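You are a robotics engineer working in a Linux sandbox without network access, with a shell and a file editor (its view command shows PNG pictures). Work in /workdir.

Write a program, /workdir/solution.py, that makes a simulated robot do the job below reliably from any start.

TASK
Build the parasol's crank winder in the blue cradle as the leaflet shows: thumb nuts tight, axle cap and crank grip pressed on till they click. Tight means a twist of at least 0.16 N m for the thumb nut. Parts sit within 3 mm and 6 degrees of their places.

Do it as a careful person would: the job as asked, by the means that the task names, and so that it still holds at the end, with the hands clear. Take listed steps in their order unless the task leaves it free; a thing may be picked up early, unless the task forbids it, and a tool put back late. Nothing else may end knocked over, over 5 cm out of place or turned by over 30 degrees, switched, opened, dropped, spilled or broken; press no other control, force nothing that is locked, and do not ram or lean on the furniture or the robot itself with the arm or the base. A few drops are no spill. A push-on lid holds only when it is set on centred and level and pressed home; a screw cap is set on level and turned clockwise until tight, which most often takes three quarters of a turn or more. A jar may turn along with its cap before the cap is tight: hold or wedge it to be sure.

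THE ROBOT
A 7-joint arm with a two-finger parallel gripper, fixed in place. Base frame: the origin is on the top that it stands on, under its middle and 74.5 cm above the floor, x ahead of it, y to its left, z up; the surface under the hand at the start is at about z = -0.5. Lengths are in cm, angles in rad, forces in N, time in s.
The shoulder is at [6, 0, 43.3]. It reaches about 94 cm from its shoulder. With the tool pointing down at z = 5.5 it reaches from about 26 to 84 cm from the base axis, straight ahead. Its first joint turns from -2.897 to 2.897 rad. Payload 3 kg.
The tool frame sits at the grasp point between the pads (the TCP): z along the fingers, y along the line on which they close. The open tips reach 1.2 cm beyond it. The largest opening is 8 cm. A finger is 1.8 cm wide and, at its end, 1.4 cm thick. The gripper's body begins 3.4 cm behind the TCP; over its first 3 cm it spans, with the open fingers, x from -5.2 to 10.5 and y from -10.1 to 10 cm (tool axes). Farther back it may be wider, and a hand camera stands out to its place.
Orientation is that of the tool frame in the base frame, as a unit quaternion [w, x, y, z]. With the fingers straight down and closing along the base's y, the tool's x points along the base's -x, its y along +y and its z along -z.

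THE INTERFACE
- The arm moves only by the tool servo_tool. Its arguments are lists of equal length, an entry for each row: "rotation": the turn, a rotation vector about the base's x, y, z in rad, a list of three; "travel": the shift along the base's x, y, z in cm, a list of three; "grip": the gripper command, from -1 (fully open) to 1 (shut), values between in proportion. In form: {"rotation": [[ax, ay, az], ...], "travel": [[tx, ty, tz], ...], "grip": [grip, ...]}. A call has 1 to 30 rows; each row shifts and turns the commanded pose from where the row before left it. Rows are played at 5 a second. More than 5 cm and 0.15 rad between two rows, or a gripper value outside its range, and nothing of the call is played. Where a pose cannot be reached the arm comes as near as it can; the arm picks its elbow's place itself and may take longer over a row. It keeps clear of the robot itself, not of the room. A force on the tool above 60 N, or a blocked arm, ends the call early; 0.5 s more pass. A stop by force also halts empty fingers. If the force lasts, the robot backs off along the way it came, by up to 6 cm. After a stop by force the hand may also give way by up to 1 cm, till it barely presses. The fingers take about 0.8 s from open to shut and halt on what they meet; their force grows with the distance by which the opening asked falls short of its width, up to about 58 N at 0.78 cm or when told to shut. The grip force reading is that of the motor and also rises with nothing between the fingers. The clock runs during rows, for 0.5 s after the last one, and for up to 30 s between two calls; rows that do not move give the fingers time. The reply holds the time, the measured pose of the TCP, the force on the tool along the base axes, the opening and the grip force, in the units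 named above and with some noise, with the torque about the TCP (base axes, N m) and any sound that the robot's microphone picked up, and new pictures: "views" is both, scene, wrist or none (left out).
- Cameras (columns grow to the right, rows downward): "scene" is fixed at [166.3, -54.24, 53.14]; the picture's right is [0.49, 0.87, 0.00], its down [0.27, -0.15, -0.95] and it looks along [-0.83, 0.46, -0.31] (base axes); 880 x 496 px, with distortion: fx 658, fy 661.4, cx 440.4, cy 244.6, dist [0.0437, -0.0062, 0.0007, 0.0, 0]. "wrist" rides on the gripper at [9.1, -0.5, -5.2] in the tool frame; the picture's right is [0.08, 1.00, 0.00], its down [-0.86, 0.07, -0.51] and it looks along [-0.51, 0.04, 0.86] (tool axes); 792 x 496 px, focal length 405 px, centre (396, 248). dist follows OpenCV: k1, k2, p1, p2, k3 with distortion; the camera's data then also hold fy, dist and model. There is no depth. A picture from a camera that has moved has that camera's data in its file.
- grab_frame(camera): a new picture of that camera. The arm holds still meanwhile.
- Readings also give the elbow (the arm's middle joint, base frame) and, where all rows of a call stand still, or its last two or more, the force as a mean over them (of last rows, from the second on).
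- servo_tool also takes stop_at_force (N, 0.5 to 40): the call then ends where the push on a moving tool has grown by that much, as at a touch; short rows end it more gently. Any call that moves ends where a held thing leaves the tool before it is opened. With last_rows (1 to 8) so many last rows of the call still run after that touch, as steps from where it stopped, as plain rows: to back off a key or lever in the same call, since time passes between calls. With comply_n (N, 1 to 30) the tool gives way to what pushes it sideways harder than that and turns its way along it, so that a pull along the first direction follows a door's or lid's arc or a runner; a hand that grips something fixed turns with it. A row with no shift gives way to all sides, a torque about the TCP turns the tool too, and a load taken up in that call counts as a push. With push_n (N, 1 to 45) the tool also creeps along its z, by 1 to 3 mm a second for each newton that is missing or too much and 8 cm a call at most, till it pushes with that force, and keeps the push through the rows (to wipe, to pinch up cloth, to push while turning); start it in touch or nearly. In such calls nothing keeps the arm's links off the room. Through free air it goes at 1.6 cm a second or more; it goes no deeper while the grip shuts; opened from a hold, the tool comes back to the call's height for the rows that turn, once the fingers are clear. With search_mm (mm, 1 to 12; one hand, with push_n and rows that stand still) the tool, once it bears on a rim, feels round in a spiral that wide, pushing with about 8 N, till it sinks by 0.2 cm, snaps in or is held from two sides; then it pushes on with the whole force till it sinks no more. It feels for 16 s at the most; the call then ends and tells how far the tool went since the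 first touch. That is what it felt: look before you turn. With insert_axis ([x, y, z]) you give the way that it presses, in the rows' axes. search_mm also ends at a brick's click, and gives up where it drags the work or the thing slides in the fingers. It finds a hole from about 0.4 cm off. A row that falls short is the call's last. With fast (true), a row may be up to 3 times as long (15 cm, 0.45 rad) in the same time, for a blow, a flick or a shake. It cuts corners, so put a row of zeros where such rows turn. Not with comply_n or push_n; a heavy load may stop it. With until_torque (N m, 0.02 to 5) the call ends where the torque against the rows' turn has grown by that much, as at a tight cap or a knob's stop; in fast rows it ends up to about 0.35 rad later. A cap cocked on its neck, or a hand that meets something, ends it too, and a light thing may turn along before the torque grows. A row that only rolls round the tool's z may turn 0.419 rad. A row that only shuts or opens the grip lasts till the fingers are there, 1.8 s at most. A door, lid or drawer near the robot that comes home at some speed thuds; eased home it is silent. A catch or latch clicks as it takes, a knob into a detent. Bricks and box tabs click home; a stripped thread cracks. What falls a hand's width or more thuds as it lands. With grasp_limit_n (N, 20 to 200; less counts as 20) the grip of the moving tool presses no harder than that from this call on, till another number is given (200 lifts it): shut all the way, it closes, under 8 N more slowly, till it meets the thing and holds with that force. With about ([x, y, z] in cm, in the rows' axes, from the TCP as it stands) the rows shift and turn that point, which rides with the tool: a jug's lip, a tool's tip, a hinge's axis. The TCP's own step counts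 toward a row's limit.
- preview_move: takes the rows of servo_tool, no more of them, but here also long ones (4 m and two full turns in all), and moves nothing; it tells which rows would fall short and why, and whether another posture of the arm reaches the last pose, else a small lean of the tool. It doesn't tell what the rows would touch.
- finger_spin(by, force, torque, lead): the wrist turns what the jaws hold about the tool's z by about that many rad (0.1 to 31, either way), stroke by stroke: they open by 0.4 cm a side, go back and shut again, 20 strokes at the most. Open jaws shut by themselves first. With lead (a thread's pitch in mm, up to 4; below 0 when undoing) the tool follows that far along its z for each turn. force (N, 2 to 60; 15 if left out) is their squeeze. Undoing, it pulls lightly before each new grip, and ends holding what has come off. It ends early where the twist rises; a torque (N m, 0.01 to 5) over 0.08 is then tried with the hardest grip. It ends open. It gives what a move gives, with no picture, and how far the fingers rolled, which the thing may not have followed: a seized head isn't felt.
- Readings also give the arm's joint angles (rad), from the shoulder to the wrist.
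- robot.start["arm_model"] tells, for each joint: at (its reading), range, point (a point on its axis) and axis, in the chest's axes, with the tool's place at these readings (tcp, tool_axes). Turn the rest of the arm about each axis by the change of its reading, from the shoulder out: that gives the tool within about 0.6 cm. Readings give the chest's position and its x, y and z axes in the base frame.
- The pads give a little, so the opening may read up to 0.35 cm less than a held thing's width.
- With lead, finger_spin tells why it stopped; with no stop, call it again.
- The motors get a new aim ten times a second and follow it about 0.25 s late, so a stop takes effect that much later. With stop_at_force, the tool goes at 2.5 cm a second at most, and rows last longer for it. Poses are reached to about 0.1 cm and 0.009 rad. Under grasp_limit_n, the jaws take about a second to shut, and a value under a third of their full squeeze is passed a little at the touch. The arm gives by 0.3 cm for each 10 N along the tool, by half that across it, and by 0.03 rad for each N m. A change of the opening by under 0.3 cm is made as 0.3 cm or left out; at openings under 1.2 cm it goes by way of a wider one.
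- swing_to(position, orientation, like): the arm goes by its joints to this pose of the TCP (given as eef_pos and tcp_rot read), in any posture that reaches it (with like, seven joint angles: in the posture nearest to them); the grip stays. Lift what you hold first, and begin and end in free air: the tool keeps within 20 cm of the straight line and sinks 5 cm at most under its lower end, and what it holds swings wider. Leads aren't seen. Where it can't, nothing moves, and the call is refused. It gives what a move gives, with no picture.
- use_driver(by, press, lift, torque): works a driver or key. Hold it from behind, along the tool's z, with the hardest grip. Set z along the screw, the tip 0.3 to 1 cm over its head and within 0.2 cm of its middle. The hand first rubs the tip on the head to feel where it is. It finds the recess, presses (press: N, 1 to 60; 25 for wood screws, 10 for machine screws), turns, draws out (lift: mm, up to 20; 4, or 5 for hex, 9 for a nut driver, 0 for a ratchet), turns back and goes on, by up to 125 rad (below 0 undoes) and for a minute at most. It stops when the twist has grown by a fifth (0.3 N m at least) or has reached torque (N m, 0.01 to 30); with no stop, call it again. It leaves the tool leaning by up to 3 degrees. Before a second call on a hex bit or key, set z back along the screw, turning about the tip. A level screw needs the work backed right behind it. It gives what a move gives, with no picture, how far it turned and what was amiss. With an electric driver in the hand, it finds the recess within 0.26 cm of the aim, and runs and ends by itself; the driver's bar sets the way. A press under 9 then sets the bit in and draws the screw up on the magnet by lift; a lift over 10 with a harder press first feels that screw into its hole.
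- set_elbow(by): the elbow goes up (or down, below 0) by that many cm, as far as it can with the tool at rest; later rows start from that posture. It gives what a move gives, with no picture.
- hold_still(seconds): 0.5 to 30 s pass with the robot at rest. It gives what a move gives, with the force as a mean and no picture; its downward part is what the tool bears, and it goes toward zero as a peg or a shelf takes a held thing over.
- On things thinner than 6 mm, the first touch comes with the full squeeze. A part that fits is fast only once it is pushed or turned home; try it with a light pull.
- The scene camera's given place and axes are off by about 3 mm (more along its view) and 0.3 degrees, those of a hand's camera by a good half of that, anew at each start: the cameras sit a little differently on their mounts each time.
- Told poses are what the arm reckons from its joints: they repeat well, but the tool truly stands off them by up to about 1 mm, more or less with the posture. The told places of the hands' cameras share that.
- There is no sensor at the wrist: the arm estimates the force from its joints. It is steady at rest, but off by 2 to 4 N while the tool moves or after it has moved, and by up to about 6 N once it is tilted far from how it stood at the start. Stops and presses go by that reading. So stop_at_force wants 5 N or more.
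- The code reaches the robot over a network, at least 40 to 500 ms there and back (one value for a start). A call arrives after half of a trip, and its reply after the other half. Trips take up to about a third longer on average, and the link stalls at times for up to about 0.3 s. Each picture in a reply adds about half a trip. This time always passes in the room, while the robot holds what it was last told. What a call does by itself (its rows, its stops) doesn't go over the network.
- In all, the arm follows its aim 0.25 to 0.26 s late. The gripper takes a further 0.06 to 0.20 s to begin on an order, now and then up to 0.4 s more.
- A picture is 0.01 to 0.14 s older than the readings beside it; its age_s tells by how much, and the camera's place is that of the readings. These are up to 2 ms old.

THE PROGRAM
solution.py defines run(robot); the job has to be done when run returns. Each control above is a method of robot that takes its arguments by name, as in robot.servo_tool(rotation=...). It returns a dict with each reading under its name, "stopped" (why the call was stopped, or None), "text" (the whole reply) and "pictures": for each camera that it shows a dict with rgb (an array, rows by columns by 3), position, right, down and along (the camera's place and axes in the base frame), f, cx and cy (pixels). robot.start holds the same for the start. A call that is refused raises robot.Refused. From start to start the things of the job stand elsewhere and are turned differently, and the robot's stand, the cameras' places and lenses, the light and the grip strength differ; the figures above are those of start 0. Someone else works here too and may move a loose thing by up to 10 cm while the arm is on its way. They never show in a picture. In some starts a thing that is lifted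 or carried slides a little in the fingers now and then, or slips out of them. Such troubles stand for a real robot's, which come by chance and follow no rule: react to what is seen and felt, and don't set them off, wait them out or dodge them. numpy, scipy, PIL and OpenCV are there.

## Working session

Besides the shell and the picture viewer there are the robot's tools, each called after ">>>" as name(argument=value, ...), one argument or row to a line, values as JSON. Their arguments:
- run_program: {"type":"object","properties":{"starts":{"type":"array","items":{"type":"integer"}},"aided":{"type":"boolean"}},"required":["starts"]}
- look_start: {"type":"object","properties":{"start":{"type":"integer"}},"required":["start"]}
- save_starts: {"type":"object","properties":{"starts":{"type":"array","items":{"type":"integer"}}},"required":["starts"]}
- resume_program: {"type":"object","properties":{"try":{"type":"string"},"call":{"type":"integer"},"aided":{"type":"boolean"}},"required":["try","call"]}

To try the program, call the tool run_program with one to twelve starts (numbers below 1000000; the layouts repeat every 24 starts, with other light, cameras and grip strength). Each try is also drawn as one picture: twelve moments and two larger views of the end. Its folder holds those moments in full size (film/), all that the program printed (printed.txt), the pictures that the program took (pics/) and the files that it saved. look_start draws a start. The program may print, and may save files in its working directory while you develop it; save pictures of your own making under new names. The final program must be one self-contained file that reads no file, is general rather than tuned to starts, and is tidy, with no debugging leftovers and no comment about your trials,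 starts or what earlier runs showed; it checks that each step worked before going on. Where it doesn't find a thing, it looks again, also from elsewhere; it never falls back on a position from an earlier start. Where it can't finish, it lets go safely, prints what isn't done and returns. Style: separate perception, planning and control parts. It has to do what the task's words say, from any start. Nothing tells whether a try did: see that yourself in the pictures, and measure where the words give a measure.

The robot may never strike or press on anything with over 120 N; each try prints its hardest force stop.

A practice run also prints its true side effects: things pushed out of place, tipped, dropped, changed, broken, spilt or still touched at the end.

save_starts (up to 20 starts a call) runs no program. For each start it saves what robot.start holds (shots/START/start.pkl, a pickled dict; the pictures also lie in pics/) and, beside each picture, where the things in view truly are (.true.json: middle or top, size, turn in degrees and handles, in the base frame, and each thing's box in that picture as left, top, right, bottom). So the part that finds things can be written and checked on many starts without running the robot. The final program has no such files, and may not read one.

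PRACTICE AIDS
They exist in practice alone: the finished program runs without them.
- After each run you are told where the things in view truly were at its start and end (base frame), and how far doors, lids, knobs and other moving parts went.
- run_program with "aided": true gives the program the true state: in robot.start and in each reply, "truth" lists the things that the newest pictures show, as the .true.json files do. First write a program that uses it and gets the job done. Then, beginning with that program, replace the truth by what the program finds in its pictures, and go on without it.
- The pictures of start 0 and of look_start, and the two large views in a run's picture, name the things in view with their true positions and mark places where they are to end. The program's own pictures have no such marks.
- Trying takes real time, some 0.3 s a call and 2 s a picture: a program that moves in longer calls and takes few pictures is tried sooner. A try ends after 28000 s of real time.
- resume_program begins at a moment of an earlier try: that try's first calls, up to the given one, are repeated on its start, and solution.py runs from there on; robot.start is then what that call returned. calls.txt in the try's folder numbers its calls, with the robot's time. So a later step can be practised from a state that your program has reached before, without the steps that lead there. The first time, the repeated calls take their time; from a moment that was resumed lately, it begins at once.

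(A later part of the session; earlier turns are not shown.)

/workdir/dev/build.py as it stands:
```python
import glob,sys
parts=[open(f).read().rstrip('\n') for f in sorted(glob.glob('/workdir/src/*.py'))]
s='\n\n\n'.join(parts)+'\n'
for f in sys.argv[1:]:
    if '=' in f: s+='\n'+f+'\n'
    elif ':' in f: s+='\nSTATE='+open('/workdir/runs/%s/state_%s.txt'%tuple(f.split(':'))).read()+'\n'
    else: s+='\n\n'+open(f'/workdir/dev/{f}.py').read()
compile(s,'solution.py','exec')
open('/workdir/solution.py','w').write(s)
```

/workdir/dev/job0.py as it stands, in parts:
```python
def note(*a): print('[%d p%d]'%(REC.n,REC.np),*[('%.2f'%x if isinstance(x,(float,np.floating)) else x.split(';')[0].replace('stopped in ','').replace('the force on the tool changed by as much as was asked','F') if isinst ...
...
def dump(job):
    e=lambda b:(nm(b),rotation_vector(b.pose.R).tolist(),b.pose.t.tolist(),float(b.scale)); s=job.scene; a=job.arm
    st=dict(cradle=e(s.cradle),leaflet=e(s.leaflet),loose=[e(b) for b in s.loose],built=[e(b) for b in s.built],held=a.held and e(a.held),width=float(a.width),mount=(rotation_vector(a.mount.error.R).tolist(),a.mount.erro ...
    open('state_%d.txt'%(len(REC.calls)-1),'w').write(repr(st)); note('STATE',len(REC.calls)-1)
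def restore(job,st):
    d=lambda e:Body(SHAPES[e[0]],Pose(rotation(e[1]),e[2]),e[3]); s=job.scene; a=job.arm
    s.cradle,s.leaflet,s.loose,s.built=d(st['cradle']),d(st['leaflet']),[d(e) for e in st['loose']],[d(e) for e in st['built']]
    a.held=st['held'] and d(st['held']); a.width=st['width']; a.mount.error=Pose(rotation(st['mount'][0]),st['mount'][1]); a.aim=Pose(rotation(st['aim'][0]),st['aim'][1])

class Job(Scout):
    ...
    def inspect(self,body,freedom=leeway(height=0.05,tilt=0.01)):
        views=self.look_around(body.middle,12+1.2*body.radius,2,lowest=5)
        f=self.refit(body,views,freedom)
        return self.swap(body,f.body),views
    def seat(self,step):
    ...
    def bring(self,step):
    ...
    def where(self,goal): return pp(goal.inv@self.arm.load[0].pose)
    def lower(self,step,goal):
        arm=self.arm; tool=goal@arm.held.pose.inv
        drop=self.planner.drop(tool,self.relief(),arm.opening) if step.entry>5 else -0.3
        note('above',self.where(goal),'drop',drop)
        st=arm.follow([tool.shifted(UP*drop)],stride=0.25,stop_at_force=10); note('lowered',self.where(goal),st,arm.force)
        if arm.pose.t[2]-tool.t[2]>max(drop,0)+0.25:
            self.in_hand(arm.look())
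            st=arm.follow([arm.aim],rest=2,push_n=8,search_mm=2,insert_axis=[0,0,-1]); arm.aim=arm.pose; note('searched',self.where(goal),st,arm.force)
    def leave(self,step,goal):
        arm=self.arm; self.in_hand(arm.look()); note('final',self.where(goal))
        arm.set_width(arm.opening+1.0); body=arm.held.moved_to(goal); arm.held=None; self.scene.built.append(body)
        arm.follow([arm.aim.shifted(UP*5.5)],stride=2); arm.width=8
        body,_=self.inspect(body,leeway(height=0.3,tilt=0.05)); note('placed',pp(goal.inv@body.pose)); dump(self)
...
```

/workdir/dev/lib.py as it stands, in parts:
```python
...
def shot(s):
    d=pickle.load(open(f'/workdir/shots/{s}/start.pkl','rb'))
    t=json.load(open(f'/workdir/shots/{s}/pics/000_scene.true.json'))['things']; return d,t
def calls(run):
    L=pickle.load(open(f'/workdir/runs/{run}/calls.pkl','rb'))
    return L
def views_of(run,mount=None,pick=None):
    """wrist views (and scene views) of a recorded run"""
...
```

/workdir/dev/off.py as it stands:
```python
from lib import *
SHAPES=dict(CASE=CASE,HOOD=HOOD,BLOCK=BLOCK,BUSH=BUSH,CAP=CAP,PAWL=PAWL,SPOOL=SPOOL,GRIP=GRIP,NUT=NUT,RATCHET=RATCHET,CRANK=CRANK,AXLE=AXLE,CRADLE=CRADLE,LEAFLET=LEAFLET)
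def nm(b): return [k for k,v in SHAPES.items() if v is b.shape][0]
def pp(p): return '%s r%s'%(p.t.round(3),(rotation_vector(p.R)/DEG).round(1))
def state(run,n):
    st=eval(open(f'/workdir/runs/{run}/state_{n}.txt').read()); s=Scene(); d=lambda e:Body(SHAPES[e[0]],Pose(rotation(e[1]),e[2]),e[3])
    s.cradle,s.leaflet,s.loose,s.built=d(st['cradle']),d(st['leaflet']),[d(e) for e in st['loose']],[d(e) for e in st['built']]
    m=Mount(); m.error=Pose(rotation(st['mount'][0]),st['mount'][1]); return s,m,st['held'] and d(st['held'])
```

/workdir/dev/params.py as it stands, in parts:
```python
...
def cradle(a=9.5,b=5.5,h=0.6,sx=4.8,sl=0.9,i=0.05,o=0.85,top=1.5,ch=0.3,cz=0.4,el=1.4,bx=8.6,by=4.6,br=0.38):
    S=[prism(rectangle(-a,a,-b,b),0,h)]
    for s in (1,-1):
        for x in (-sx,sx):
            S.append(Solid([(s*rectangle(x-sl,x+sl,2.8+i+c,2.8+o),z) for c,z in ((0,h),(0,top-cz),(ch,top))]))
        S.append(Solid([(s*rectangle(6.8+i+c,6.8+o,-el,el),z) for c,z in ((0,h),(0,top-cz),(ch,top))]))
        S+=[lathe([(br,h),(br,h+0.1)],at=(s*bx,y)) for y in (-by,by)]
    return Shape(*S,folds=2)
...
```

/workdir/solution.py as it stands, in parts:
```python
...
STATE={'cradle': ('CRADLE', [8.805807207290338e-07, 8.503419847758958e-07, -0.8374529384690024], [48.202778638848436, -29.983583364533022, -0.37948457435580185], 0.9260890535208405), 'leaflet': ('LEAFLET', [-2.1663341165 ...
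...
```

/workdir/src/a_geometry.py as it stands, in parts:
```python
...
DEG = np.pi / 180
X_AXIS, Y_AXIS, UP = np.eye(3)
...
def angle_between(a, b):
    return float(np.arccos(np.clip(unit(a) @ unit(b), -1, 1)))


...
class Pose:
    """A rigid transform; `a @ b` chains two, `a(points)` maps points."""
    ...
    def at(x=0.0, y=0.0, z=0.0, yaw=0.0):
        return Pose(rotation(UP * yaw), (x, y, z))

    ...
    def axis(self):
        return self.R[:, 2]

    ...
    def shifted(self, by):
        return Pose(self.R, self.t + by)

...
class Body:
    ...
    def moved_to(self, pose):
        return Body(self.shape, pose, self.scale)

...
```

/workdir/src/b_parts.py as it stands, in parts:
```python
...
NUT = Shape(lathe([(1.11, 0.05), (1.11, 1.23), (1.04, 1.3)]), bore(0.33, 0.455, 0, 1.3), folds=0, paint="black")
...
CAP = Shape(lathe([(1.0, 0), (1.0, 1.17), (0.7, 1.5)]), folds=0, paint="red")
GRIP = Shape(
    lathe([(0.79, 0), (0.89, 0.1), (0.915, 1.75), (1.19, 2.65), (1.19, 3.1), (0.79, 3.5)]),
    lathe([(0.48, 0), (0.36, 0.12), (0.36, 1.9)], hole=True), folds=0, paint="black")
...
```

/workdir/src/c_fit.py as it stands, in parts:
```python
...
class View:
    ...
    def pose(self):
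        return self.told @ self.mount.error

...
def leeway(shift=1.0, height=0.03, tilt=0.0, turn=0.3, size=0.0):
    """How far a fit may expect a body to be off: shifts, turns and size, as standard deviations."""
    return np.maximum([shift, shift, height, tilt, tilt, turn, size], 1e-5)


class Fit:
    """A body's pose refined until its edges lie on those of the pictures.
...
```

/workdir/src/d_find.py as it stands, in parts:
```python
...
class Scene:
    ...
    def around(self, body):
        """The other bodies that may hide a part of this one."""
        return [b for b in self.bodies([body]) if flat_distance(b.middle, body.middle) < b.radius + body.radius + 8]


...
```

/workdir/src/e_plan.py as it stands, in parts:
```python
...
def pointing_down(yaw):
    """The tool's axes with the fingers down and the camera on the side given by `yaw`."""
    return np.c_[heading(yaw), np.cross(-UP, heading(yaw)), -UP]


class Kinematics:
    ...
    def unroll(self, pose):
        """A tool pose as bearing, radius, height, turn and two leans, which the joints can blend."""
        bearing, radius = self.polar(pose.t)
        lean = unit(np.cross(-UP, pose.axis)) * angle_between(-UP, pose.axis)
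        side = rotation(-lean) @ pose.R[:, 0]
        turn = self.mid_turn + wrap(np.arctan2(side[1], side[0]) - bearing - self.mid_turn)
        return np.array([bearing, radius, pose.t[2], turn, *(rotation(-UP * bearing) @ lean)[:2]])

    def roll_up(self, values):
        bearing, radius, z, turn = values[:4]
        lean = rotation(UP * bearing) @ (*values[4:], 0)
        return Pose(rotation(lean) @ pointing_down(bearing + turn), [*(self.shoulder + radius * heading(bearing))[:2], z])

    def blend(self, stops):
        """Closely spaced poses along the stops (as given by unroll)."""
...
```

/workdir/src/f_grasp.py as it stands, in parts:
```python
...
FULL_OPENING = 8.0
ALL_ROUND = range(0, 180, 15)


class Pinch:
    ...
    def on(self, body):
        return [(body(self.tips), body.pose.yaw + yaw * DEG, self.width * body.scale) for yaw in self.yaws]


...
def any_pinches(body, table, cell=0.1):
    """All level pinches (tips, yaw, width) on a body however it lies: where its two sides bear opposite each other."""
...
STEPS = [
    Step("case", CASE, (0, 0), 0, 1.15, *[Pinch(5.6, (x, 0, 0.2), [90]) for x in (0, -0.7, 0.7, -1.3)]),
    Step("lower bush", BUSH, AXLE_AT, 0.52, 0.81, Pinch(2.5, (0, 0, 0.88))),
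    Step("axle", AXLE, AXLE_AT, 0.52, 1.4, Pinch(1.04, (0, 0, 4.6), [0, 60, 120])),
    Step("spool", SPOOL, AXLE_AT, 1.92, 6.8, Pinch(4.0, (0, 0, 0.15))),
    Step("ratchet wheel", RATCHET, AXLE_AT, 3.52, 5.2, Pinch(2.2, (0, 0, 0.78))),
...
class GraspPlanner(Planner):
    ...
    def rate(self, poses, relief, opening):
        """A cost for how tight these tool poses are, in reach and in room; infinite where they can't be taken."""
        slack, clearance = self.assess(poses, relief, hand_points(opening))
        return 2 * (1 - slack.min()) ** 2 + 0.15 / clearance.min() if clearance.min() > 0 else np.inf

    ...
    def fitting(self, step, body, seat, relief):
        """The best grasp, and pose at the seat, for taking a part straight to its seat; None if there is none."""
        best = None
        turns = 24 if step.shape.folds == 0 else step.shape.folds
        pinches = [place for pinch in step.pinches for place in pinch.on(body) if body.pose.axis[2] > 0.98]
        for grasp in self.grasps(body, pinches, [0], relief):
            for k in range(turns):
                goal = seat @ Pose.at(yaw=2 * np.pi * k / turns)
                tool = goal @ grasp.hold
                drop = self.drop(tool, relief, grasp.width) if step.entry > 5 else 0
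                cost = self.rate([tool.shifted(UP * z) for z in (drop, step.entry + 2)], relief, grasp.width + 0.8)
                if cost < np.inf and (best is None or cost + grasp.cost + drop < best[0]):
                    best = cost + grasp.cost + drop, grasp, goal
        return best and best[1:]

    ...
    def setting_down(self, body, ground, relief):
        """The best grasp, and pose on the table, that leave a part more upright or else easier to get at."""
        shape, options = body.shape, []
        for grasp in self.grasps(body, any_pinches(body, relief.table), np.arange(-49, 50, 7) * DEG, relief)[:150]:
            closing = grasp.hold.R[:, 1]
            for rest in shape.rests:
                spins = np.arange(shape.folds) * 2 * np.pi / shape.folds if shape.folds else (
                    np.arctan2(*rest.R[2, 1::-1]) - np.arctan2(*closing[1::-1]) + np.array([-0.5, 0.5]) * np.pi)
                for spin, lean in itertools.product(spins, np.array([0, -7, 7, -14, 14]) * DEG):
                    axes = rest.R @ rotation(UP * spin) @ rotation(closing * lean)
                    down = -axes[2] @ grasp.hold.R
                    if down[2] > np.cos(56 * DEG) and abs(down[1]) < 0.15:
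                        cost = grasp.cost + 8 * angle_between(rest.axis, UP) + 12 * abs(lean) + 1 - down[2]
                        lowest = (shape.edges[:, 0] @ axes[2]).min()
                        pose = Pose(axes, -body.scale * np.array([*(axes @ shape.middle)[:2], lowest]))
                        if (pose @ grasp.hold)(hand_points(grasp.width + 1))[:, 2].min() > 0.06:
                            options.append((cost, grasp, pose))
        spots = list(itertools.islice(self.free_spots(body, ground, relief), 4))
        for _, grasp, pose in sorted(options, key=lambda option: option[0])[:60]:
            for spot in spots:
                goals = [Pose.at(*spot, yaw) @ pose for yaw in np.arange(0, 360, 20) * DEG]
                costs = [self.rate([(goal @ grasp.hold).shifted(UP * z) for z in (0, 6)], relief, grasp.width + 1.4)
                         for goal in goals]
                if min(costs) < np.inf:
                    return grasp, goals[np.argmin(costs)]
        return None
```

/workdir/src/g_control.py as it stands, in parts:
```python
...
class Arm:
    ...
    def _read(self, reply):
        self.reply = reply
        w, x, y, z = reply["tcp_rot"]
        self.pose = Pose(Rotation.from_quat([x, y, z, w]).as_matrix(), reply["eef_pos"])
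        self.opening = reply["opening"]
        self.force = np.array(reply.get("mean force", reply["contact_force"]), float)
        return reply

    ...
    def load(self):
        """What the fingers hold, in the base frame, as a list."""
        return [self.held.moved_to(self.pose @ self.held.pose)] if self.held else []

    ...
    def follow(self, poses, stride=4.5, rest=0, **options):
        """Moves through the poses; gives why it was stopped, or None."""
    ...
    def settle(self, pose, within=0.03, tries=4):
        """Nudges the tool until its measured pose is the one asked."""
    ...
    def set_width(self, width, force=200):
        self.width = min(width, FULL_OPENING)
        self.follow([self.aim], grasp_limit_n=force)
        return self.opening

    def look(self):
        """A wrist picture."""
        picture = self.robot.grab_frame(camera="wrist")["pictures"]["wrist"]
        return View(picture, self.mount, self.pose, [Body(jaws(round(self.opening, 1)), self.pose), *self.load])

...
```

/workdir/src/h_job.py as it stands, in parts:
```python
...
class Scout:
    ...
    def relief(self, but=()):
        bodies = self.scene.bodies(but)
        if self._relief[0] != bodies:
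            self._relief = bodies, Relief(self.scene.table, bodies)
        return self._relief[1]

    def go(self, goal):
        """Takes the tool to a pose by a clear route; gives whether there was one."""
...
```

```bash
cd /workdir && dev/lg; grep -v pic runs/021_start11/calls_log.txt | cut -c1-400
```

```text
[1 p2] inhand .61 192 [-.01 .03 .01] [.2 -.1 .4]
[1 p2] [-.03 -.01 .48] r[.4 -. -.9] 
[1 p2] STATE 3
[2 p3] inhand .61 194 [.06 -.06 .05] [.1 .1 -.1]
[2 p3] [-.02 -. .38] r[.5 -.4 -1.] 
[2 p3] STATE 5
[3 p4] inhand .58 195 [.01 .07 -.01] [.3 -.1 .]
[3 p4] [-.04 -. .31] r[.4 -. -.9] 
[3 p4] STATE 7
[4 p5] inhand .54 193 [.19 -.03 .1] [.1 1.3 -.1]
[4 p5] [-.04 .04 .26] r[1.6 .1 -1.1] 
[4 p5] STATE 9
[5 p6] inhand .51 189 [.08 -.02 .11] [.3 .5 -.1]
[5 p6] [-.07 .17 .21] r[2.1 -. -1.6] 
[5 p6] STATE 11
[6 p7] inhand .62 187 [-.22 -.02 .07] [-.5 1.6 .7]
[6 p7] [-.21 -.24 .16] r[-1.2 1.8 123.5] 
[6 p7] STATE 13
[{'name': 'thumb nut', 'centre': [67.8, -36.5, .2], 'size': [2.0, 2.0, 1.2], 'yaw': -22.0, 'tilt': 0, 'foot_top_z': [-.4, .8]}, {'name': 'thumb nut', 'centre': [44.8, -26.2, 6.0], 
real 286 cpu 1 pics 7
1 finger 489.2  {'by': 6.28, 'force': 15, 'torque': 0.22, 'lead': 1.5} -> [44.64, -26.1, 7.2] F [1.7, -1.38, -0.17] Tz -0.19 op 3.18 0.1 fingers rolled: 6.283 strokes: 3
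2 finger 517.8  {'by': 6.28, 'force': 15, 'torque': 0.22, 'lead': 1.5} -> [44.66, -26.18, 7.15] F [0.5, -0.3, -0.17] Tz -0.12 op 3.18 0.0 fingers rolled: 6.283 strokes: 3
3 finger 546.5  {'by': 6.28, 'force': 15, 'torque': 0.22, 'lead': 1.5} -> [44.59, -26.14, 7.07] F [0.23, -1.1, 1.04] Tz -0.07 op 3.18 0.0 fingers rolled: 6.283 strokes: 3
4 finger 575.0  {'by': 6.28, 'force': 15, 'torque': 0.22, 'lead': 1.5} -> [44.53, -26.28, 7.12] F [-0.31, 0.73, -0.98] Tz -0.09 op 3.15 0.1 fingers rolled: 6.283 strokes: 3
5 finger 603.0  {'by': 6.28, 'force': 15, 'torque': 0.22, 'lead': 1.5} -> [44.56, -26.25, 7.18] F [1.56, 0.05, 0.75] Tz -0.2 op 3.15 0.1 fingers rolled: 6.283 strokes: 3
6 finger 627.4  {'by': 6.28, 'force': 15, 'torque': 0.22, 'lead': 1.5} -> [44.56, -26.14, 7.21] F [-0.54, 0.14, 1.68] Tz -0.02 op 3.11 0.2 fingers rolled: 1.553 strokes: 3 stopped: the twist at the wrist rose to the torque asked for
```

```bash
cd /workdir && cat > dev/t1.py <<'E'
def run(robot):
    job=Job(robot); restore(job,STATE); arm=job.arm; goal=job.seat(STEPS[7])
    def yaw():
        arm.look(); return [(t['yaw']) for t in robot.truth if 'nut' in t['name'] and t['centre'][2]>3 or 'case' in t['name']]
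    T=lambda:(arm.reply['wrist_torque'][2],round(arm.reply['joint angles'][6],3),arm.reply.get('heard',''))
    tool=Pose(pointing_down(np.arctan2(arm.pose.R[1,0],arm.pose.R[0,0])),goal.t+UP*1.45); arm.settle(tool)
    note(T(),yaw())
    for d in (0.3,0.3,-0.3,-0.3,-1):
        arm.follow([arm.aim@Pose.at(yaw=d)]); note('free',d,T())
    arm.set_width(0,20); note(T(),yaw())
    for d in (0.02,0.02,0.02,0.05,0.1,0.3):
        arm.follow([arm.aim@Pose.at(yaw=d)]); note('20N',d,T())
    note(yaw())
    arm.set_width(0,200); note(T())
    for d in (0.02,0.02,0.02,0.05,0.1,0.2,0.3,0.3):
        arm.follow([arm.aim@Pose.at(yaw=d)]); note('60N',d,T(),yaw())
    for d in (0.02,0.02,0.02,0.02,0.05,0.05,0.1,0.1,0.2,0.3):
        arm.follow([arm.aim@Pose.at(yaw=-d)]); note('60N',-d,T(),yaw())
E
python3 dev/build.py job0 021_start11:13 t1 rec
```

```text
(no output)
```

>>> resume_program(
  try="021_start11",
  call=387,
  aided=true,
)

```text
start 11: the program ran to its end; ended at 664 s after 56 calls; force stops 0; side effects: cw nut1 is still touched; picture: runs/022_start11/film.png
truly, at the start (base frame, cm): green winder case middle [41.1, -8.3, 2.6], turned 158.0 degrees; brass bush middle [38.2, -39.0, 0.3], turned 71.0 degrees; hex axle middle [60.5, -38.3, 3.8], turned 42.0 degrees; cord spool middle [29.7, 4.8, 0.4], turned -48.0 degrees; ratchet wheel middle [32.3, -32.3, 0.2], turned -50.0 degrees; red pawl middle [55.2, -28.3, 0.1], turned 19.0 degrees; green hood middle [53.6, -57.4, 1.9], turned 75.0 degrees; brass bush middle [26.0, -13.9, 0.3], turned 43.0 degrees; crank arm middle [43.1, -44.0, 0.9], turned 55.0 degrees; thumb nut middle [67.8, -36.5, 0.2], turned -22.0 degrees; thumb nut middle [37.7, -19.4, 0.2], turned -145.0 degrees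; red axle cap middle [64.7, -23.6, 0.3], turned 57.0 degrees; crank grip middle [40.2, -32.8, 0.6], turned -138.0 degrees; leaflet middle [72.7, -10.8, 13.4], turned -47.0 degrees; wooden axle block middle [60.5, -38.3, 0.8], turned -45.0 degrees
truly, at the end (base frame, cm): green winder case middle [48.3, -30.0, 3.4], turned -48.0 degrees; hex axle middle [47.9, -29.6, 4.8], turned -50.0 degrees; green hood middle [48.3, -30.0, 4.0], turned -48.0 degrees; brass bush middle [26.0, -13.9, 0.3], turned 43.0 degrees; crank arm middle [43.1, -44.0, 0.9], turned 55.0 degrees; thumb nut middle [67.8, -36.5, 0.2], turned -22.0 degrees; thumb nut middle [44.9, -26.2, 6.0], turned 94.0 degrees; red axle cap middle [64.7, -23.6, 0.3], turned 57.0 degrees; crank grip middle [40.2, -32.8, 0.6], turned -138.0 degrees; wooden axle block middle [60.4, -38.3, 0.8], turned -45.0 degrees; leaflet middle [72.7, -10.8, 13.4], turned -47.0 degrees
[34 p22] 60N -0.30 (-0.14, -0.862, '') [-48.0, 94.0]
real 112 cpu 1 pics 22
```

```bash
cd /workdir && dev/lg
```

```text
[3 p2] (-.08, -.642, '') [-48.0, 80.0]
[4 p2] free .30 (-.03, -.436, '')
[5 p2] free .30 (-.15, -.232, '')
[6 p2] free -.30 (-.08, -.436, '')
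[7 p2] free -.30 (-.03, -.635, '')
[8 p2] free -1 (-.09, -1.319, '')
[9 p3] (-.13, -1.319, '') [-48.0, 80.0]
[10 p3] 20N .02 (.02, -1.309, '')
[11 p3] 20N .02 (.17, -1.295, '')
[12 p3] 20N .02 (.16, -1.279, '')
[13 p3] 20N .05 (.09, -1.248, '')
[14 p3] 20N .10 (.07, -1.18, '')
[15 p3] 20N .30 (-.01, -.967, '')
[15 p4] [-48.0, 79.0]
[16 p4] (-.15, -.965, '')
[17 p5] 60N .02 (.14, -.958, '') [-49.0, 78.0]
[18 p6] 60N .02 (.3, -.942, '') [-49.0, 77.0]
[19 p7] 60N .02 (.14, -.93, '') [-49.0, 76.0]
[20 p8] 60N .05 (.28, -.894, '') [-49.0, 73.0]
[21 p9] 60N .10 (.15, -.829, '') [-49.0, 68.0]
[22 p10] 60N .20 (.67, -.696, '') [-49.0, 57.0]
[23 p11] 60N .30 (.48, -.485, '') [-49.0, 46.0]
[24 p12] 60N .30 (.41, -.276, '') [-49.0, 46.0]
[25 p13] 60N -.02 (-.11, -.278, '') [-48.0, 46.0]
[26 p14] 60N -.02 (-.42, -.286, '') [-48.0, 47.0]
[27 p15] 60N -.02 (-.56, -.293, '') [-47.0, 47.0]
[28 p16] 60N -.02 (-.58, -.304, '') [-47.0, 48.0]
[29 p17] 60N -.05 (-.62, -.344, '') [-47.0, 50.0]
[30 p18] 60N -.05 (-.6, -.37, '') [-47.0, 52.0]
[31 p19] 60N -.10 (-.53, -.438, '') [-47.0, 58.0]
[32 p20] 60N -.10 (-.46, -.511, '') [-47.0, 64.0]
[33 p21] 60N -.20 (-.39, -.651, '') [-48.0, 76.0]
[34 p22] 60N -.30 (-.14, -.862, '') [-48.0, 94.0]
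real 112 cpu 1 pics 22
```

```bash
cd /workdir && python3 - <<'E'
s=open('src/f_grasp.py').read()
s=s.replace("""        pinches = [place for pinch in step.pinches for place in pinch.on(body) if body.pose.axis[2] > 0.98]
        for grasp in self.grasps(body, pinches, [0], relief):
""","""        if body.pose.axis[2] > 0.98:
            grasps = self.grasps(body, [place for pinch in step.pinches for place in pinch.on(body)], [0], relief)
        else:
            grasps = self.grasps(body, any_pinches(body, relief.table), TILTS, relief) if step.shape is GRIP else []
        for grasp in grasps:
""")
s=s.replace("""                if cost < np.inf and (best is None""","""                cost += 2 * angle_between(tool.axis, -UP) ** 2
                if cost < np.inf and (best is None""")
s=s.replace("ALL_ROUND = range(0, 180, 15)\n","ALL_ROUND = range(0, 180, 15)\nTILTS = np.arange(-49, 50, 7) * DEG\n").replace("any_pinches(body, relief.table), np.arange(-49, 50, 7) * DEG,","any_pinches(body, relief.table), TILTS,")
open('src/f_grasp.py','w').write(s)
E
cat > dev/t1.py <<'E'
def screw(job,robot,goal):
    arm=job.arm; kin=job.planner.kinematics; w=arm.opening; nut=arm.load[0]; z=arm.pose.t[2]
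    arm.set_width(w+0.9); arm.held=None
    v=kin.unroll(Pose(arm.aim.R,[*goal.t[:2],z])); v[3]=kin.mid_turn+2.2
    arm.follow(kin.blend([kin.unroll(arm.aim),v])); arm.settle(kin.roll_up(v),tries=2)
    g=1-2*(w+0.9)/8; Z=[0,0,0]
    for k in range(8):
        ax=arm.pose.axis
        rows=[(Z,Z,1),([0,0,-0.065],Z,1)]+[(Z,[0,0,-0.4],1)]*11+[(Z,Z,g)]+[(Z,[0,0,0.4],g)]*11
        r=arm._read(robot.servo_tool(travel=[a for a,_,_ in rows],rotation=[b for _,b,_ in rows],grip=[c for _,_,c in rows],grasp_limit_n=20))
        if k%2:
            f=Fit(nut,[arm.look()],leeway(shift=0.02,height=0.3,turn=0),job.scene.around(nut)); nut=f.body
            note(r['stopped'],f.support,(nut.pose.t-goal.t).round(2),(arm.pose.t-goal.t).round(2),[(t['yaw']) for t in robot.truth if 'nut' in t['name']])
    r=arm._read(robot.finger_spin(by=31,force=15,torque=0.3,lead=1)); arm.aim=arm.pose; arm.width=arm.opening; note(r['fingers rolled'],r['stopped'])
    job.scene.built.append(nut.moved_to(goal)); arm.follow([arm.aim.shifted(UP*5.5)],stride=2); dump(job)
def run(robot):
    job=Job(robot); restore(job,STATE); arm=job.arm
    if arm.held: screw(job,robot,job.seat(STEPS[7]))
    for step in STEPS[len(job.scene.built):]:
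        goal=job.bring(step)
        if step.shape is NUT:
            st=arm.follow([goal@arm.held.pose.inv],stride=0.2,stop_at_force=6); note('lowered',job.where(goal),st,arm.force); screw(job,robot,goal); continue
        if step.shape in(GRIP,CAP):
            st=arm.follow([goal@arm.held.pose.inv],stride=0.2,stop_at_force=10); note('lowered',job.where(goal),st,arm.force,arm.reply.get('heard')); goal=arm.load[0].pose
        else: job.lower(step,goal)
        job.leave(step,goal)
        if step.shape in(GRIP,CAP):
            b=job.scene.built[-1]; top=b([0,0,b.shape.high[2]]); arm.set_width(0)
            tools=[Pose(pointing_down(job.scene.cradle.pose.yaw+a),top+UP*1.2) for a in (0,np.pi)]
            tool=min(tools,key=lambda t:job.planner.rate([t.shifted(UP)],job.relief(),0)); assert job.go(tool.shifted(UP*1.0))
            for F in (10,20,30,40):
                st=arm.follow([tool.shifted(-UP*2)],stride=0.2,stop_at_force=F); note('press',F,(arm.pose.t-tool.t).round(2),st,arm.force,arm.reply.get('heard'))
                if 'click' in arm.reply['text']: break
            arm.follow([tool.shifted(UP*2)]); arm.width=8; job.inspect(b,leeway(height=0.5,tilt=0.05)); dump(job)
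E
python3 dev/build.py job0 020_start11:58 t1 rec
```

```text
(no output)
```

>>> resume_program(
  try="020_start11",
  call=372,
  aided=true,
)

```text
start 11: the program ran to its end; ended at 545 s after 36 calls; force stops 0; side effects: none; picture: runs/023_start11/film.png
truly, at the start (base frame, cm): green winder case middle [41.1, -8.3, 2.6], turned 158.0 degrees; brass bush middle [38.2, -39.0, 0.3], turned 71.0 degrees; hex axle middle [60.5, -38.3, 3.8], turned 42.0 degrees; cord spool middle [29.7, 4.8, 0.4], turned -48.0 degrees; ratchet wheel middle [32.3, -32.3, 0.2], turned -50.0 degrees; red pawl middle [55.2, -28.3, 0.1], turned 19.0 degrees; green hood middle [53.6, -57.4, 1.9], turned 75.0 degrees; brass bush middle [26.0, -13.9, 0.3], turned 43.0 degrees; crank arm middle [43.1, -44.0, 0.9], turned 55.0 degrees; thumb nut middle [67.8, -36.5, 0.2], turned -22.0 degrees; thumb nut middle [37.7, -19.4, 0.2], turned -145.0 degrees; red axle cap middle [64.7, -23.6, 0.3], turned 57.0 degrees; crank grip middle [40.2, -32.8, 0.6], turned -138.0 degrees; leaflet middle [72.7, -10.8, 13.4], turned -47.0 degrees; wooden axle block middle [60.5, -38.3, 0.8], turned -45.0 degrees
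truly, at the end (base frame, cm): green winder case middle [48.3, -30.0, 3.4], turned -48.0 degrees; hex axle middle [47.9, -29.6, 4.7], turned -50.0 degrees; green hood middle [48.3, -30.0, 4.0], turned -48.0 degrees; brass bush middle [26.0, -13.9, 0.3], turned 43.0 degrees; crank arm middle [43.1, -44.0, 0.9], turned 55.0 degrees; thumb nut middle [67.6, -35.7, 0.2], turned -21.0 degrees; thumb nut middle [44.8, -26.2, 6.0], turned 51.0 degrees; red axle cap middle [64.7, -23.6, 0.3], turned 57.0 degrees; crank grip middle [40.2, -32.8, 0.6], turned -138.0 degrees; wooden axle block middle [60.4, -38.3, 0.8], turned -45.0 degrees; leaflet middle [72.7, -10.8, 13.4], turned -47.0 degrees
<run_path>.Trouble: a move was stopped: stopped in row 4: the held thing left the tool; the commanded pose is now the measured one
real 159 cpu 2 pics 9
```

```bash
cd /workdir && dev/lg | grep -v host
```

```text
[7 p2] None .65 [-.01 -.04 .52] [.01 -.01 1.92] [-22.0, 40.0]
[9 p3] None .66 [.01 -.03 .4] [-.09 .02 1.76] [-22.0, -97.0]
[11 p4] None .66 [.03 -.02 .29] [-.03 .06 1.66] [-22.0, 123.0]
[13 p5] None .68 [.03 -.03 .16] [-.04 -.01 1.47] [-22.0, -17.0]
[14 p5] 5.48 the twist at the wrist rose to the torque asked for
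[15 p5] STATE 20
[15 p5] ===== second thumb nut
[17 p7] refit NUT .65 [.02 -.02 -.06] r[-. -. -11.9]
[17 p7] grasp [-. . 1.44] r[-23.5 178.4 -.2] .55
[18 p8] refit NUT .68 [. -.01 -.01] r[-.2 .1 -1.3]
[21 p8] closed 1.89 want 2.04 None [.45 -.43 .51] [.01 -. .] r[. .1 .1]
[22 p9] inhand .74 187 [-.03 .04 .02] [. .1 -.1]
Traceback (most recent call last):
 File "solution.py", line 1581, in run
 try: _run(REC)
 ~~~~^^^^^
 File "solution.py", line 1538, in run
 goal=job.bring(step)
 File "solution.py", line 1481, in bring
 assert self.go(over@arm.held.pose.inv)
 ~~~~~~~^^^^^^^^^^^^^^^^^^^^^^^^
 File "solution.py", line 1321, in go
 raise Trouble(f"a move was stopped: {stopped}")
<run_path>.Trouble: a move was stopped: stopped in row 4: the held thing left the tool; the commanded pose is now the measured one
real 159 cpu 2 pics 9
```

```bash
cd /workdir && tail -2 runs/023_start11/calls_log.txt; python3 dev/build.py job0 023_start11:20 t1 rec
```

```text
  pic 9 wrist
23 servo_ 545.0 [-16.11, 2.48, 5.61]  -> [67.76, -36.41, 11.9] F [-0.2, -0.9, -0.3] Tz -0.15 op 0.0 41.4 stopped in row 4: the held thing left the tool; the commanded pose is now the measured one
```

>>> resume_program(
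  try="023_start11",
  call=392,
  aided=true,
)

```text
start 11: the program ran to its end; ended at 687 s after 72 calls; force stops 1, the hardest at 60 N; side effects: none; picture: runs/024_start11/film.png
truly, at the start (base frame, cm): green winder case middle [41.1, -8.3, 2.6], turned 158.0 degrees; brass bush middle [38.2, -39.0, 0.3], turned 71.0 degrees; hex axle middle [60.5, -38.3, 3.8], turned 42.0 degrees; cord spool middle [29.7, 4.8, 0.4], turned -48.0 degrees; ratchet wheel middle [32.3, -32.3, 0.2], turned -50.0 degrees; red pawl middle [55.2, -28.3, 0.1], turned 19.0 degrees; green hood middle [53.6, -57.4, 1.9], turned 75.0 degrees; brass bush middle [26.0, -13.9, 0.3], turned 43.0 degrees; crank arm middle [43.1, -44.0, 0.9], turned 55.0 degrees; thumb nut middle [67.8, -36.5, 0.2], turned -22.0 degrees; thumb nut middle [37.7, -19.4, 0.2], turned -145.0 degrees; red axle cap middle [64.7, -23.6, 0.3], turned 57.0 degrees; crank grip middle [40.2, -32.8, 0.6], turned -138.0 degrees; leaflet middle [72.7, -10.8, 13.4], turned -47.0 degrees; wooden axle block middle [60.5, -38.3, 0.8], turned -45.0 degrees
truly, at the end (base frame, cm): green winder case middle [48.2, -30.1, 3.4], turned -48.0 degrees; hex axle middle [47.9, -29.7, 4.7], turned -51.0 degrees; green hood middle [48.3, -30.1, 4.0], turned -48.0 degrees; brass bush middle [43.1, -23.5, 1.0], turned 34.0 degrees; crank arm middle [43.1, -44.0, 0.9], turned 55.0 degrees; thumb nut middle [51.7, -33.9, 6.0], turned 160.0 degrees; thumb nut middle [44.8, -26.2, 6.0], turned 51.0 degrees; red axle cap middle [64.7, -23.6, 0.3], turned 57.0 degrees; crank grip middle [40.2, -32.8, 0.6], turned -138.0 degrees; wooden axle block middle [60.4, -38.3, 0.8], turned -45.0 degrees;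 leaflet middle [72.7, -10.8, 13.4], turned -47.0 degrees
<run_path>.Trouble: a move was stopped: stopped in row 16: the held thing left the tool; the commanded pose is now the measured one
real 202 cpu 7 pics 18
```

```bash
cd /workdir && dev/lg | grep -v 'host C[RA][AS][DE]'
```

```text
[0 p1] ===== second thumb nut
[2 p3] refit NUT .67 [.03 -.03 -.09] r[-. . 3.1]
[2 p3] grasp [-. . 1.44] r[. 180. -.2] .55
[3 p4] refit NUT .67 [. -.01 .] r[-. .1 -2.2]
[5 p4] closed 1.89 want 2.04 None [-.04 .07 1.56] [-.02 .03 -.03] r[.1 -. -.2]
[6 p5] inhand .71 176 [.01 .01 .02] [.1 . .2]
[8 p6] inhand .72 186 [-.02 -. .01] [. . -.2]
[8 p6] host AXLE .17 162 [.07 .04 -.]
[8 p6] host HOOD .67 641 [. .06 .01]
[10 p6] STATE 20
[11 p6] lowered [.03 -.02 .57] r[-.1 .1 -.1] row 6: F [.6 .4 3.1]
[16 p7] None .63 [.04 -.01 .51] [-.06 .03 1.85] [150.0, 50.0]
[18 p8] None .65 [.04 -.02 .38] [.04 .05 1.75] [9.0, 50.0]
[20 p9] None .63 [.05 -.02 .25] [-.09 .02 1.58] [-134.0, 50.0]
[22 p10] None .67 [.05 -.02 .11] [-.09 -.02 1.37] [94.0, 50.0]
[23 p10] 5.48 the twist at the wrist rose to the torque asked for
[24 p10] STATE 38
[24 p10] ===== upper bush
[26 p12] refit BUSH .62 [-.08 -.06 -.15] r[. . 5.4]
[26 p12] shift [.02 -.03 1.49] r[-83.8 -145. -10.2] [35.85 -16. -.38] r[. . 60.]
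[27 p13] refit BUSH .63 [.02 -. .] r[-.2 .1 -.3]
[30 p13] closed 2.15 want 2.34 row 2: the force on the tool passed its limit at 60 N (the readings are from after the stop) [.35 -.4 2.16] [-.03 -.03 .01] r[-.1 -.2 -.]
[31 p14] inhand .68 230 [.06 .04 -.03] [.1 .1 .4]
[33 p14] down [-.01 -.03 -.05] r[-.1 -.2 -.3] None
[37 p16] refit BUSH .72 [.03 -.04 -.03] r[-.3 .4 -7.1]
[37 p16] grasp [-. -.01 2.02] r[68.9 166.3 .7] .73
[38 p17] refit BUSH .75 [-. .01 .01] r[. .2 -.1]
[40 p17] closed 2.15 want 2.32 None [1.43 -.14 3.01] [.03 .02 -.04] r[-.2 -.1 -.]
[41 p18] inhand .82 210 [-.02 .05 .] [-.2 . -.2]
Traceback (most recent call last):
 File "solution.py", line 1581, in run
 try: _run(REC)
 ~~~~^^^^^
 File "solution.py", line 1538, in run
 goal=job.bring(step)
 File "solution.py", line 1481, in bring
 assert self.go(over@arm.held.pose.inv)
 ~~~~~~~^^^^^^^^^^^^^^^^^^^^^^^^
 File "solution.py", line 1321, in go
 raise Trouble(f"a move was stopped: {stopped}")
<run_path>.Trouble: a move was stopped: stopped in row 16: the held thing left the tool; the commanded pose is now the measured one
real 202 cpu 7 pics 18
```

```bash
cd /workdir && grep -E '^(27|28|29|42) ' runs/024_start11/calls_log.txt | cut -c1-330; cat > dev/q.py <<'E'
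from off import *
L=calls('024_start11'); n=0
for name,kw,r in L[1:]:
    if 'eef_pos' in r:
        n+=1
        if n in(27,28,29): print(n,r['joint angles'],r['tcp_rot'],r['elbow'])
W,_=views_of('024_start11',pick=[13,14])
cv2.imwrite('view/m1.png',np.hstack([cv2.resize(v.rgb[...,::-1],None,fx=.7,fy=.7) for v in W]))
E
python3 dev/q.py; ls runs/024_start11/film
```

```text
27 servo_ 657.2 [-0.83, -0.21, -1.83]  -> [26.11, -14.38, 3.39] F [0.4, -0.6, 2.0] Tz 0.0 op 3.74 0.1
28 servo_ 659.5 [-0.27, 0.54, -2.42] {'stop_at_force': 10} -> [25.74, -13.91, 1.02] F [2.1, 0.0, 1.7] Tz 0.01 op 3.74 0.1 stops so far: 1, the hardest at 60 N stopped in row 2: the force on the tool passed its limit at 60 N (the readings are from after the stop); the commanded pose is now the measured one
29 servo_ 660.3 [0.15, 0.04, 0.01]  -> [25.88, -13.92, 1.02] F [0.3, -0.3, 2.1] Tz 0.01 op 3.74 0.0 stops so far: 1, the hardest at 60 N
42 servo_ 686.8 [11.78, -13.58, 7.61]  -> [43.86, -24.49, 14.19] F [-1.2, 0.7, 0.4] Tz -0.1 op 0.0 40.6 heard: thud stops so far: 1, the hardest at 60 N stopped in row 16: the held thing left the tool; the commanded pose is now the measured one
27 [-0.871, 0.616, 0.103, 2.847, -0.159, -0.086, 0.443] [-0.104, 0.504, 0.855, 0.064] [22.69, -18.48, 64.42]
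28 [-0.827, 0.721, 0.073, 2.813, -0.141, -0.168, 0.45] [-0.102, 0.51, 0.852, 0.061] [24.81, -19.51, 61.61]
29 [-0.826, 0.721, 0.075, 2.812, -0.14, -0.166, 0.452] [-0.102, 0.51, 0.852, 0.061] [24.81, -19.39, 61.61]
00_434s.png
01_459s.png
02_459s.png
03_486s.png
04_527s.png
05_558s.png
06_558s.png
07_591s.png
08_645s.png
09_681s.png
10_681s.png
11_687s.png
```

View /workdir/runs/024_start11/film.png

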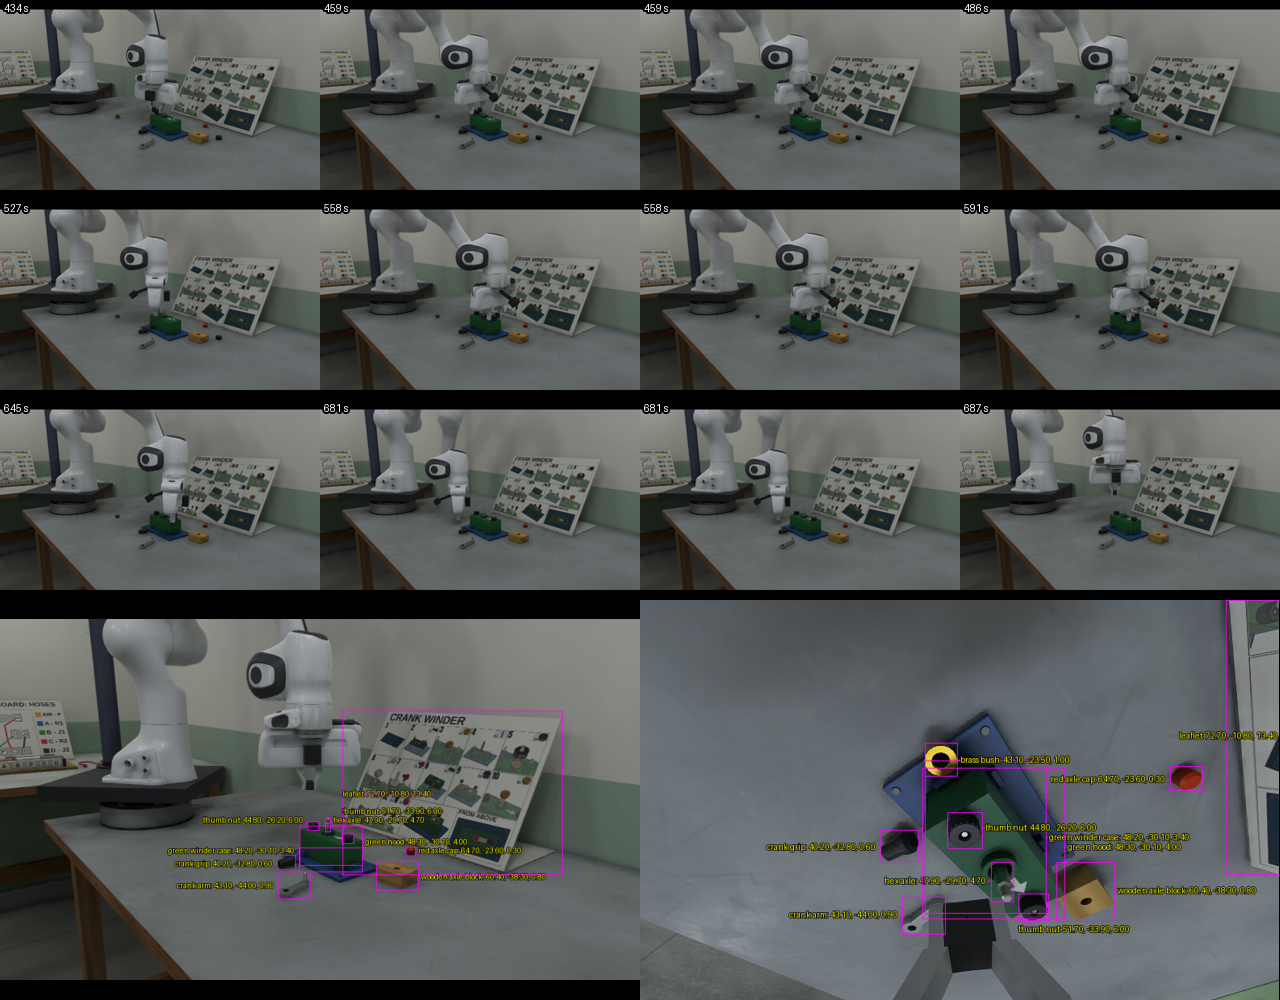

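```bash
cd /workdir && cat > dev/q.py <<'E'
from off import *
seen={}
for run in ('014_start11','015_start11','016_start11','017_start11','018_start11','020_start11','021_start11','024_start11'):
    for name,kw,r in calls(run):
        for t in r.get('truth') or []:
            k=(t['name'],t['centre'][2],tuple(t['foot_top_z']),t['tilt'],tuple(t['size'])); seen[k]=seen.get(k,0)+1
for k in sorted(seen):
    if seen[k]>3: print(k,seen[k])
s,m,h=state('024_start11',38)
print(s.table,s.scale,[(nm(b),round(b.pose.t[2],2)) for b in s.built+s.loose])
import collections
R=collections.defaultdict(list)
for st in range(24):
    d,T=shot(st); sc=[t for t in T if 'hood' in t['name'] or 'case' in t['name']][0]['size'][0]/13.6
    for t in T: R[t['name']].append(np.array(t['size'])/sc)
for k,v in R.items(): print(k,np.mean(v,0))
E
python3 dev/q.py
```

```text
('brass bush', 0.3, (-0.4, 0.9), 0, (2.3, 2.3, 1.3)) 968
('brass bush', 1.6, (0.9, 2.2), 0, (2.3, 2.3, 1.3)) 49
('brass bush', 1.6, (0.9, 2.3), 0, (2.3, 2.3, 1.3)) 144
('brass bush', 1.6, (0.9, 2.3), 1, (2.3, 2.3, 1.3)) 108
('brass bush', 2.5, (1.9, 3.2), 0, (2.3, 2.3, 1.3)) 4
('brass bush', 2.7, (2.1, 3.4), 0, (2.3, 2.3, 1.3)) 4
('brass bush', 2.8, (2.1, 3.4), 0, (2.3, 2.3, 1.3)) 7
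('cord spool', 0.4, (-0.4, 1.1), 0, (3.7, 3.7, 1.5)) 399
('cord spool', 3.0, (2.2, 3.7), 0, (3.7, 3.7, 1.5)) 191
('crank arm', 0.9, (-0.4, 2.2), 0, (6.6, 2.4, 2.6)) 682
('crank grip', 0.6, (-0.6, 1.9), 83, (2.2, 2.2, 3.2)) 682
('green hood', 1.9, (-0.4, 4.2), 0, (12.6, 5.2, 4.5)) 543
('green hood', 4.0, (1.7, 6.2), 0, (12.6, 5.2, 4.5)) 122
('green hood', 4.4, (2.1, 6.6), 0, (12.6, 5.2, 4.5)) 5
('green winder case', 2.6, (-0.4, 5.7), 0, (12.6, 5.2, 6.0)) 255
('green winder case', 3.4, (0.4, 6.4), 0, (12.6, 5.2, 6.0)) 413
('hex axle', 3.8, (0.0, 7.6), 0, (1.0, 1.1, 7.6)) 334
('hex axle', 4.7, (0.9, 8.5), 0, (1.0, 1.1, 7.6)) 330
('hex axle', 4.7, (0.9, 8.6), 1, (1.0, 1.1, 7.6)) 4
('leaflet', 13.4, (-0.4, 27.2), 0, (43.7, 20.0, 27.6)) 600
('ratchet wheel', 0.2, (-0.4, 0.8), 0, (3.2, 3.2, 1.2)) 436
('ratchet wheel', 4.3, (3.7, 4.9), 0, (3.2, 3.2, 1.2)) 169
('red axle cap', 0.3, (-0.4, 1.0), 0, (1.9, 1.9, 1.4)) 682
('red pawl', 0.1, (-0.4, 0.7), 0, (2.5, 2.6, 1.0)) 492
('red pawl', 4.2, (3.7, 4.7), 0, (2.5, 2.6, 1.0)) 18
('red pawl', 4.2, (3.7, 4.8), 0, (2.5, 2.6, 1.0)) 83
('thumb nut', 0.2, (-0.4, 0.8), 0, (2.0, 2.0, 1.2)) 1203
('thumb nut', 2.7, (2.1, 3.3), 0, (2.0, 2.0, 1.2)) 6
('thumb nut', 6.0, (5.4, 6.6), 0, (2.0, 2.0, 1.2)) 113
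('thumb nut', 6.1, (5.5, 6.7), 0, (2.0, 2.0, 1.2)) 5
('thumb nut', 6.2, (5.6, 6.8), 0, (2.0, 2.0, 1.2)) 5
('thumb nut', 6.3, (5.7, 6.9), 0, (2.0, 2.0, 1.2)) 4
('thumb nut', 6.4, (5.8, 7.0), 0, (2.0, 2.0, 1.2)) 5
('thumb nut', 6.5, (5.9, 7.1), 0, (2.0, 2.0, 1.2)) 5
('thumb nut', 6.6, (6.0, 7.2), 0, (2.0, 2.0, 1.2)) 6
('thumb nut', 7.3, (6.7, 7.9), 0, (2.0, 2.0, 1.2)) 5
('wooden axle block', 0.8, (-0.4, 2.0), 0, (5.6, 4.6, 2.4)) 470
-0.37948457435580185 0.9260890535208405 [('CASE', np.float64(0.38)), ('BUSH', np.float64(0.8)), ('AXLE', np.float64(0.84)), ('SPOOL', np.float64(2.14)), ('RATCHET', np.float64(3.61)), ('PAWL', np.float64(3.58)), ('HOOD', np.float64(1.58)), ('NUT', np.float64(5.29)), ('NUT', np.float64(5.29)), ('BLOCK', np.float64(-0.45)), ('BUSH', np.float64(-0.3)), ('CAP', np.float64(-0.43)), ('GRIP', np.float64(0.39)), ('CRANK', np.float64(-0.46))]
green winder case [13.6    5.603  6.494]
brass bush [2.499 2.499 1.4  ]
hex axle [1.031 1.202 8.206]
cord spool [4.003 4.003 1.601]
ratchet wheel [3.501 3.501 1.301]
red pawl [2.656 2.8   1.104]
green hood [13.6    5.603  4.869]
crank arm [7.126 2.598 2.8  ]
thumb nut [2.196 2.196 1.301]
red axle cap [2.003 2.003 1.499]
crank grip [2.405 2.405 3.501]
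leaflet [41.537 19.062 26.238]
wooden axle block [6.006 5.009 2.597]
```

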